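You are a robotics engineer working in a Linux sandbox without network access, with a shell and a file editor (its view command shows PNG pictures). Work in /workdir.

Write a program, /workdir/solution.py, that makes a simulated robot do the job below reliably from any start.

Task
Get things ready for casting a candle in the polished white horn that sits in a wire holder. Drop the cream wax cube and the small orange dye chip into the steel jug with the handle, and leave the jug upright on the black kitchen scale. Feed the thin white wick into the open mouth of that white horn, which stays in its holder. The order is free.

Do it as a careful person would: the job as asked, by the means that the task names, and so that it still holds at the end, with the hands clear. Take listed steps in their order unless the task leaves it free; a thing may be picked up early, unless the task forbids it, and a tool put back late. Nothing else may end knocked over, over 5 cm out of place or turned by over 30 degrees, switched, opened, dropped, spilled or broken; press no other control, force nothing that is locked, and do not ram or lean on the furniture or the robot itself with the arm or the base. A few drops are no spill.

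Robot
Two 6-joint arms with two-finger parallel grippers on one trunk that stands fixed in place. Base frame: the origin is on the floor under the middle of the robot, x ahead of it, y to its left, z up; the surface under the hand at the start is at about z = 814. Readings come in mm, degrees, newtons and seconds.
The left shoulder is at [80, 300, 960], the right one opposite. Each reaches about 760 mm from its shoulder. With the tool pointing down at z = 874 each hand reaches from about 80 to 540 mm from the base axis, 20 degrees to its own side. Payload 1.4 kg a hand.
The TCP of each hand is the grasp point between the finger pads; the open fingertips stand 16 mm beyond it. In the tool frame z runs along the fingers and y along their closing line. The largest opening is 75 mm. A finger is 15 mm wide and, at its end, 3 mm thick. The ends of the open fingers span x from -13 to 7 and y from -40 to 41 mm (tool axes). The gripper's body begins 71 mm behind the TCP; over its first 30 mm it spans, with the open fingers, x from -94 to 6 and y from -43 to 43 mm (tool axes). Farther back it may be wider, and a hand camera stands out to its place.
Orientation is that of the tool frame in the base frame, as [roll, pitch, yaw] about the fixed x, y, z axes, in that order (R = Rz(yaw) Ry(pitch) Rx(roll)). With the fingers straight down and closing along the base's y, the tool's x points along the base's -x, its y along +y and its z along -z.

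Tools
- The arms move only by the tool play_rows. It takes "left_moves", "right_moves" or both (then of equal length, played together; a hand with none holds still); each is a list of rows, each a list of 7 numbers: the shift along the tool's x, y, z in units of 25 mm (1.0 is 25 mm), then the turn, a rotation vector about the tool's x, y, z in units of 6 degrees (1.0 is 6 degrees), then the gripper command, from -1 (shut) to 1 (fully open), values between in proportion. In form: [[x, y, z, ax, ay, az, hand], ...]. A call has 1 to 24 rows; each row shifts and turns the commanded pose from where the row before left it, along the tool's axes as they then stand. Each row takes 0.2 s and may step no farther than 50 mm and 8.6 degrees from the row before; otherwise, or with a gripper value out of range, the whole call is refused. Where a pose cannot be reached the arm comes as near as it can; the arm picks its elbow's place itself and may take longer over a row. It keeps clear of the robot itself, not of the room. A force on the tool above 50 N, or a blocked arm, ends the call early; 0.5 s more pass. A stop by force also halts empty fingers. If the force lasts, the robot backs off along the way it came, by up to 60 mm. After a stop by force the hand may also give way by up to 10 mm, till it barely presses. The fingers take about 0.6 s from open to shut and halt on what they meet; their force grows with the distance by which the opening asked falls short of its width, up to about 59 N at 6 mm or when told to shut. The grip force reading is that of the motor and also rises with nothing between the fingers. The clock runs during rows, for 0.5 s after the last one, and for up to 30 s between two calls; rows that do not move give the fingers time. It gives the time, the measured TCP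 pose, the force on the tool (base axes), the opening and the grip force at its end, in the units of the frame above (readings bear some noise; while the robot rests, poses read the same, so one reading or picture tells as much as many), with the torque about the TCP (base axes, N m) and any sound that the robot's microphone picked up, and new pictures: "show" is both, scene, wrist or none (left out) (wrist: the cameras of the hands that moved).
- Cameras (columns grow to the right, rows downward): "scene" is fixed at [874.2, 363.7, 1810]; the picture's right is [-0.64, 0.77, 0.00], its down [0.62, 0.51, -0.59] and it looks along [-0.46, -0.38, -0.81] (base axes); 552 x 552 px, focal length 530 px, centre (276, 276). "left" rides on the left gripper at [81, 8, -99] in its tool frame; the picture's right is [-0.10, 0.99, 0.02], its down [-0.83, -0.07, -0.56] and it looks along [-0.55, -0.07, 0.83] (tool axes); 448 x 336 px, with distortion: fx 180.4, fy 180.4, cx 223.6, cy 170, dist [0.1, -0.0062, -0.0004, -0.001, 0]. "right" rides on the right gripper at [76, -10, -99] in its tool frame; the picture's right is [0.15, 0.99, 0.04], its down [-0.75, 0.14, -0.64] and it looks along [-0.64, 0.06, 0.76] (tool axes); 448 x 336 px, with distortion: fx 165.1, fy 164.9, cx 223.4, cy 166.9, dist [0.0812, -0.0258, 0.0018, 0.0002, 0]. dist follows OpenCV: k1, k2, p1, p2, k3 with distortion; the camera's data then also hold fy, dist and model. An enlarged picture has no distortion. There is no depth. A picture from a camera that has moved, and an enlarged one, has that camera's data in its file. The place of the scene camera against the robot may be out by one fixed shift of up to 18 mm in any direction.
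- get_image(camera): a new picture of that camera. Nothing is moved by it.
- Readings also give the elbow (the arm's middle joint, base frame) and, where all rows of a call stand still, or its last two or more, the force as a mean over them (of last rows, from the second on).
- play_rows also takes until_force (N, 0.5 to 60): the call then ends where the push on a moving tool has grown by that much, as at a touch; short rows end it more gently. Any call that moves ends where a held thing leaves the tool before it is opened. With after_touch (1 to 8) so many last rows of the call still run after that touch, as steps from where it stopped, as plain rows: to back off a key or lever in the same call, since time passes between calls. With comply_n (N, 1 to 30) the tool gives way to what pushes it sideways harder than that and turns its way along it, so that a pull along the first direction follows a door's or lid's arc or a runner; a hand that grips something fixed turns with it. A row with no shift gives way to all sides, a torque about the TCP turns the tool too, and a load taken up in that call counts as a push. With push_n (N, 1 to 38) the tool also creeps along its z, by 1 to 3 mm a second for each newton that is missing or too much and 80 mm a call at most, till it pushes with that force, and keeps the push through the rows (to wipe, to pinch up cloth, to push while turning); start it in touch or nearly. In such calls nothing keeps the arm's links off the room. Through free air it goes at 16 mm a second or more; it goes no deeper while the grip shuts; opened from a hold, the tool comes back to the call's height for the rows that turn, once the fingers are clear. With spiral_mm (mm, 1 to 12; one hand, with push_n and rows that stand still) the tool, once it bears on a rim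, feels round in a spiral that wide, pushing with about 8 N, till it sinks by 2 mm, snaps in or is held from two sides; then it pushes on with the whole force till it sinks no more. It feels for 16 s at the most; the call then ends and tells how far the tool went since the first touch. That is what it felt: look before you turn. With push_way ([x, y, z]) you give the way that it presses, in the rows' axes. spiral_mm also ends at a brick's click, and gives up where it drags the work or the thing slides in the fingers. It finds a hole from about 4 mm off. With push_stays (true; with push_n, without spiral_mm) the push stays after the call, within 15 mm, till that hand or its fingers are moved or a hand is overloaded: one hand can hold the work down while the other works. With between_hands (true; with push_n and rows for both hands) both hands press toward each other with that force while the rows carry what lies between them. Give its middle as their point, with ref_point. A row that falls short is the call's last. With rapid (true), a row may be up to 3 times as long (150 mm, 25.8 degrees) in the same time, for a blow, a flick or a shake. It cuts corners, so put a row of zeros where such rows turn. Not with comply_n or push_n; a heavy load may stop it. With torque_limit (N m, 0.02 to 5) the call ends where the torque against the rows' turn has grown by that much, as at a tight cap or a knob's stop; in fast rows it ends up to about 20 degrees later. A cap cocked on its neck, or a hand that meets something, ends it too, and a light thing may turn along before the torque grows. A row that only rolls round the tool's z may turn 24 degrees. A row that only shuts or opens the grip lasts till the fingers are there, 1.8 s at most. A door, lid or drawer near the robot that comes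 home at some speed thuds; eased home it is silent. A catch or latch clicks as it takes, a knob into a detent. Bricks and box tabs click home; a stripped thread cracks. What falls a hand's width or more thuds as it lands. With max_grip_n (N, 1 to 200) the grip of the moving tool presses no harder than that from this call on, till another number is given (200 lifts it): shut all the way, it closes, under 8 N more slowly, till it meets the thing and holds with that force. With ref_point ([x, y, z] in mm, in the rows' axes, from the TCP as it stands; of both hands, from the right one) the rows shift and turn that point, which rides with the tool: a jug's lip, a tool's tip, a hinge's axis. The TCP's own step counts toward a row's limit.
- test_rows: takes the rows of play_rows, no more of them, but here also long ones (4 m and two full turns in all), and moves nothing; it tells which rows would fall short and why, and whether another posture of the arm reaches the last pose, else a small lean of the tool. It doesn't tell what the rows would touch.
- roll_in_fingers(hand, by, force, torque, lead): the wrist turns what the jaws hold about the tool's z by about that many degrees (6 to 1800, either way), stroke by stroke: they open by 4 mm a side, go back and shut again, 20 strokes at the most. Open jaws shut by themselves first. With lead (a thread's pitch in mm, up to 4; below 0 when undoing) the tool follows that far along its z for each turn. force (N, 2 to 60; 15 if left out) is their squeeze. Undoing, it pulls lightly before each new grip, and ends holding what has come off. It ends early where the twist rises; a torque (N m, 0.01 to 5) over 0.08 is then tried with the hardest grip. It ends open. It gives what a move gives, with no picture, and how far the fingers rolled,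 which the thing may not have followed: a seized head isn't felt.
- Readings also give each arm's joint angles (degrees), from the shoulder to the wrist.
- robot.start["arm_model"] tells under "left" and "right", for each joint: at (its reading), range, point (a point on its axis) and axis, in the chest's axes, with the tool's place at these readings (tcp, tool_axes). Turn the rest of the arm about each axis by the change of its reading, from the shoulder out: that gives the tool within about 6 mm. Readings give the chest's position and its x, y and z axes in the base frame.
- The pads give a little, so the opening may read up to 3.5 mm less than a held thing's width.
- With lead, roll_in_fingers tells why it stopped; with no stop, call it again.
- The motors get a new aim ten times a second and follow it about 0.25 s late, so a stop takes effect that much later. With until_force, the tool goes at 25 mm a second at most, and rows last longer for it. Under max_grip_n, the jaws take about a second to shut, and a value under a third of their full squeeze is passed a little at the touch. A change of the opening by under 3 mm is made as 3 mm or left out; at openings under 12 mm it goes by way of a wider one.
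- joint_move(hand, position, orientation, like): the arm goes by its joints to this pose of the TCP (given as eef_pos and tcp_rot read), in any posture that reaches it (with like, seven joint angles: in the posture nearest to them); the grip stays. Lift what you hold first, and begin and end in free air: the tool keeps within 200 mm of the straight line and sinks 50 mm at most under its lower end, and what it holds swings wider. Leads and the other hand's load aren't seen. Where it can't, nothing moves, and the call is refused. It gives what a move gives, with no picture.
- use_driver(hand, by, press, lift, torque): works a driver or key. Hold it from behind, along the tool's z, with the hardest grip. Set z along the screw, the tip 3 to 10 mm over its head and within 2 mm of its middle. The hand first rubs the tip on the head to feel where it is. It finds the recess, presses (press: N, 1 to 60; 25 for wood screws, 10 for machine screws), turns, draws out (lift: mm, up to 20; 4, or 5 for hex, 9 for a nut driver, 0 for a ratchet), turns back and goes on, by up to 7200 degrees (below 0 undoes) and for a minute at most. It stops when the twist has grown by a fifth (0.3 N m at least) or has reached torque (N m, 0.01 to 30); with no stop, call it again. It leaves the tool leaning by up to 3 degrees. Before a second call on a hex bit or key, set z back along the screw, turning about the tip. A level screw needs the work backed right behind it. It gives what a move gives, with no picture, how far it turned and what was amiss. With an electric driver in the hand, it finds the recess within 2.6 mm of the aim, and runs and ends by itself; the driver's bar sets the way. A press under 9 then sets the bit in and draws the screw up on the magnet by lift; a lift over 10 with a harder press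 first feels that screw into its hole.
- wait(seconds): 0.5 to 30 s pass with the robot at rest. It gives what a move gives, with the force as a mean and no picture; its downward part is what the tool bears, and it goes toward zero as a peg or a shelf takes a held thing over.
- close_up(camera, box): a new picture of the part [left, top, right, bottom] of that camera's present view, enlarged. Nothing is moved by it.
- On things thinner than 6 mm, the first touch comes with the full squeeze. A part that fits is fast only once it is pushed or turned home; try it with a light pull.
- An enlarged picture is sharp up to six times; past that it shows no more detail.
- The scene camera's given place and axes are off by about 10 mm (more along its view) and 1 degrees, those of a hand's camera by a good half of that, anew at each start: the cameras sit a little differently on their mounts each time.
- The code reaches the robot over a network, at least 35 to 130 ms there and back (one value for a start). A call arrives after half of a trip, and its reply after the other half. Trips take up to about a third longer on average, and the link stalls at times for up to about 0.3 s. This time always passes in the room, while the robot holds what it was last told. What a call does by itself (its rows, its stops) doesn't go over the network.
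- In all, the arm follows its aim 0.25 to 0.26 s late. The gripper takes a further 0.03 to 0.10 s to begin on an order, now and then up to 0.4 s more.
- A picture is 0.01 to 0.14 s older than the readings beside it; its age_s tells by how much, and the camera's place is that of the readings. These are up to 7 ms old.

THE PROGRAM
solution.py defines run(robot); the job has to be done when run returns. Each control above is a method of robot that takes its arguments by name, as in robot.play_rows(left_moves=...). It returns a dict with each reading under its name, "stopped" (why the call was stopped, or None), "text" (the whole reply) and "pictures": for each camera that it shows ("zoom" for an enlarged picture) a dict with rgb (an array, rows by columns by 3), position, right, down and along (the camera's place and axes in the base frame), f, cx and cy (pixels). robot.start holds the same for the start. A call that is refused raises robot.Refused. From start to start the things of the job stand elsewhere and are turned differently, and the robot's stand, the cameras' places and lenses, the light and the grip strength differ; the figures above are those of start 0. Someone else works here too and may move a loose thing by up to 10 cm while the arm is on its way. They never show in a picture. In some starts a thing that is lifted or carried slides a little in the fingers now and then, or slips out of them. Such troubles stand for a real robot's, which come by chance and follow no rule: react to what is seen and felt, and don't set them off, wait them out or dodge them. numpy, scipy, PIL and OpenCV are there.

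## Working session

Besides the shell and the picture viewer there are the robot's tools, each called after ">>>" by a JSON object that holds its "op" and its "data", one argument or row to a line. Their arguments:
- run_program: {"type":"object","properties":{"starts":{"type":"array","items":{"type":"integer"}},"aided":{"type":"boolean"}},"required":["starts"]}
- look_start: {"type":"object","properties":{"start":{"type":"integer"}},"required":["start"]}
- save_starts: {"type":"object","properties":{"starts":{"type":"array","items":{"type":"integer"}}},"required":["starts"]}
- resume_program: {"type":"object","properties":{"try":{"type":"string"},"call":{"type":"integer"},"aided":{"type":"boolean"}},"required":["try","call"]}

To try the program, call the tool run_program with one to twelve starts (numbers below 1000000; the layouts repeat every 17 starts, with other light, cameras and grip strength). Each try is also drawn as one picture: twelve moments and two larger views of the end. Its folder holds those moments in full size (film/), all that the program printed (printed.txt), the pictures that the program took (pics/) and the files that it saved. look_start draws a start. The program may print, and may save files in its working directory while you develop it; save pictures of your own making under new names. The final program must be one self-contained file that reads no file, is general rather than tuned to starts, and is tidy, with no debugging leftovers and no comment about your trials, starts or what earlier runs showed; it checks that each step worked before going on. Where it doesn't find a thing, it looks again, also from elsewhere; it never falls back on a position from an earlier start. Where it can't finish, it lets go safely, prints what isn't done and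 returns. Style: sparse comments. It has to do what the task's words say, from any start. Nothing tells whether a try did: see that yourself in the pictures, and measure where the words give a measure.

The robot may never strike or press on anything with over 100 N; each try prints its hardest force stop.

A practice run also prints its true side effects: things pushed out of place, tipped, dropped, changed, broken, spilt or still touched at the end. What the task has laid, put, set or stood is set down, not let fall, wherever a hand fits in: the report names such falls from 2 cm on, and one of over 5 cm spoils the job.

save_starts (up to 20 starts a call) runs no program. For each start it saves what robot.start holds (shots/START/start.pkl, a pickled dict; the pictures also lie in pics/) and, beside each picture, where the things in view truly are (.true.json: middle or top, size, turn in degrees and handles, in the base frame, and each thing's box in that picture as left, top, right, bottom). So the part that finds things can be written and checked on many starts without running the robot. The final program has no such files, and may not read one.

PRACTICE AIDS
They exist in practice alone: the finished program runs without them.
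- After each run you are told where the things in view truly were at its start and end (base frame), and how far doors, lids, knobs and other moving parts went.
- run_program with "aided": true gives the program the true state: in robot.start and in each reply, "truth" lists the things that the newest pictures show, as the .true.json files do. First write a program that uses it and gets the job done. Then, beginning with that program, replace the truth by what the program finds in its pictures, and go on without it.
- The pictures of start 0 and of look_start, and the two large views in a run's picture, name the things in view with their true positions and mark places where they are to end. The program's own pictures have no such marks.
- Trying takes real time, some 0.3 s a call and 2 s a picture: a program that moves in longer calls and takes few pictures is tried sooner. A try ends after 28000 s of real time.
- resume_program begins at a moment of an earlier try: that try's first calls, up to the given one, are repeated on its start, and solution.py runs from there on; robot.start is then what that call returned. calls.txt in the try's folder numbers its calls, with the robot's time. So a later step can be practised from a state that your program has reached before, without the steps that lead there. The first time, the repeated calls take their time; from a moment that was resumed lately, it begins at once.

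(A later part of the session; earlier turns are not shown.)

View /workdir/dev/v_a.png

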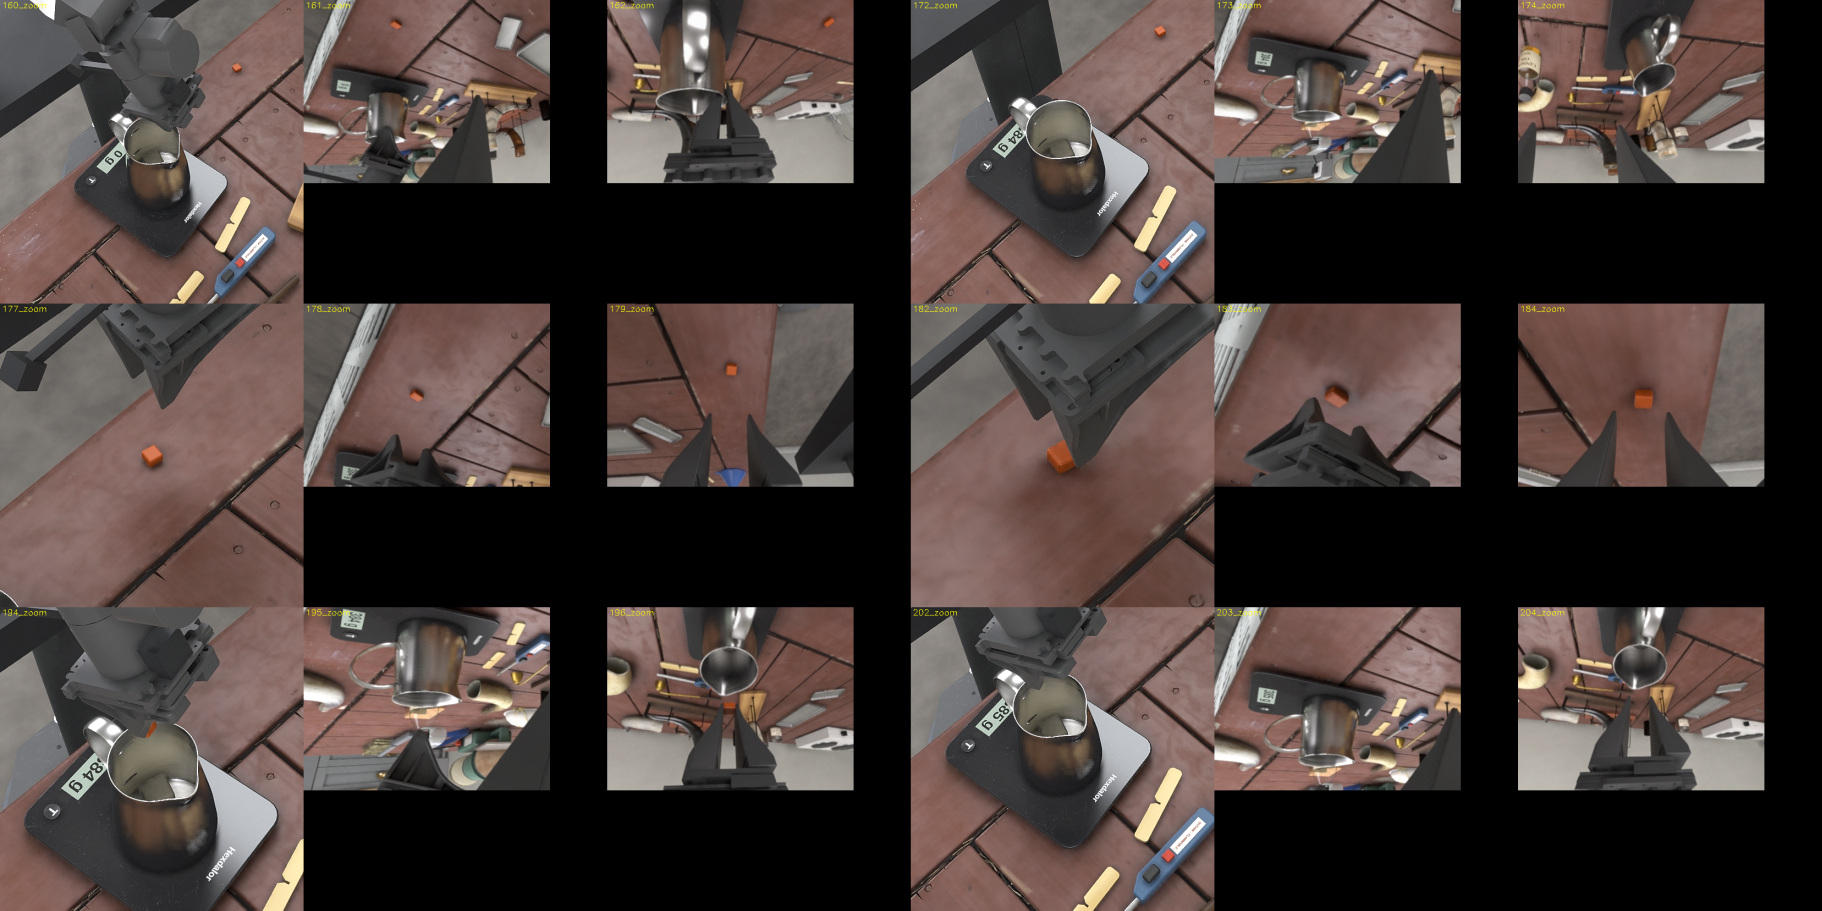

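View /workdir/dev/v_b.png

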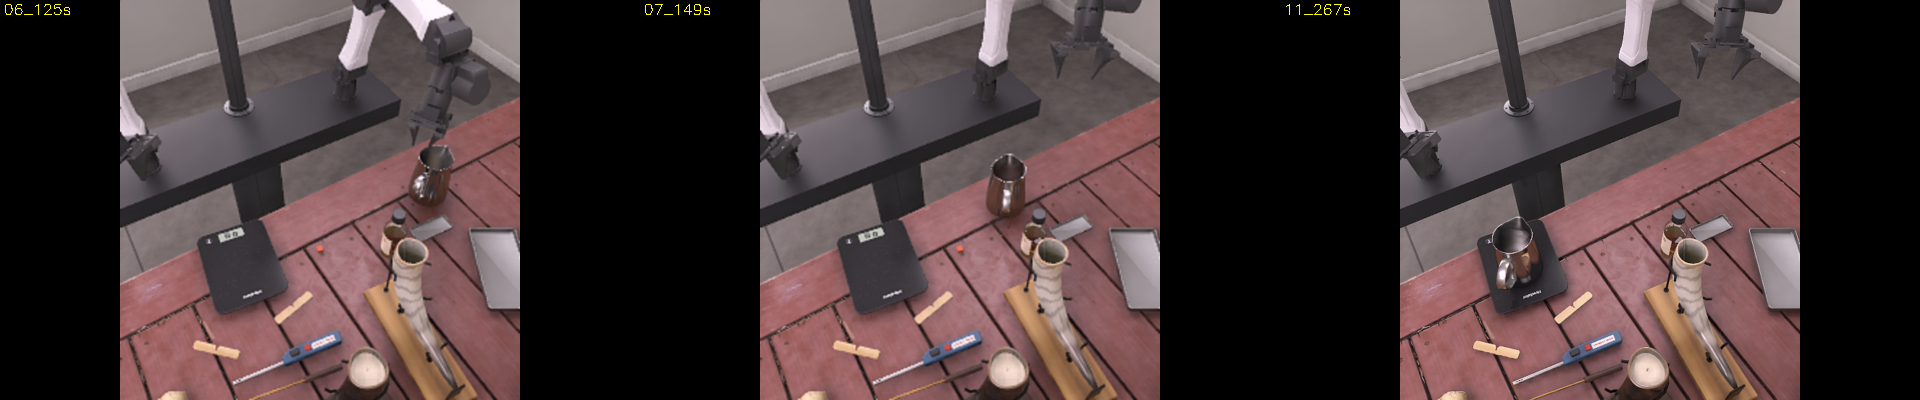

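```bash
cd /workdir && cmp solution.py runs/050_start680016/solution.py && cmp solution.py runs/049_start680000/solution.py && echo "same as tried" && python -m py_compile solution.py && wc -l solution.py && grep -nE "^import|^from|open\(|pickle|truth|imwrite|np\.save|np\.load" solution.py; grep -n "#" solution.py; grep -n "print(" solution.py
```

```text
same as tried
1991 solution.py
1:from collections import Counter
2:from contextlib import contextmanager
3:from functools import reduce
4:from types import SimpleNamespace as Thing
5:from weakref import WeakKeyDictionary
7:import cv2
8:import numpy as np
9:from scipy import ndimage
10:from scipy.spatial.transform import Rotation
23:# ---------------------------------------------------------------- geometry
97:# ---------------------------------------------------------------- the arms
156:# Sections of one finger in the tool's axes: z, thickness, lowest x.
173:# ---------------------------------------------------------------- pictures
320:# ---------------------------------------------------------------- where the cameras and fingers really are
623:# ---------------------------------------------------------------- finding things
940:    if fits:  # seen along its bend, the horn's lower body can pass for the mouth
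1046:# ---------------------------------------------------------------- what is in the way
1179:# ---------------------------------------------------------------- moving and looking
1359:# ---------------------------------------------------------------- choosing grips and ways
1625:# ---------------------------------------------------------------- the job
1650:    # -- looking
1736:    # -- getting about
1814:    # -- the steps
1930:    # -- order and recovery
1940:            now["dye chip"] += 16  # the light chip had better go in once the jug stands for good
1979:                print(f"Looking again: {trouble}")
1989:        print(f"Stopped: {trouble}")
1991:    print(f"Not done, or not confirmed: {left}." if left else "Done.")
```

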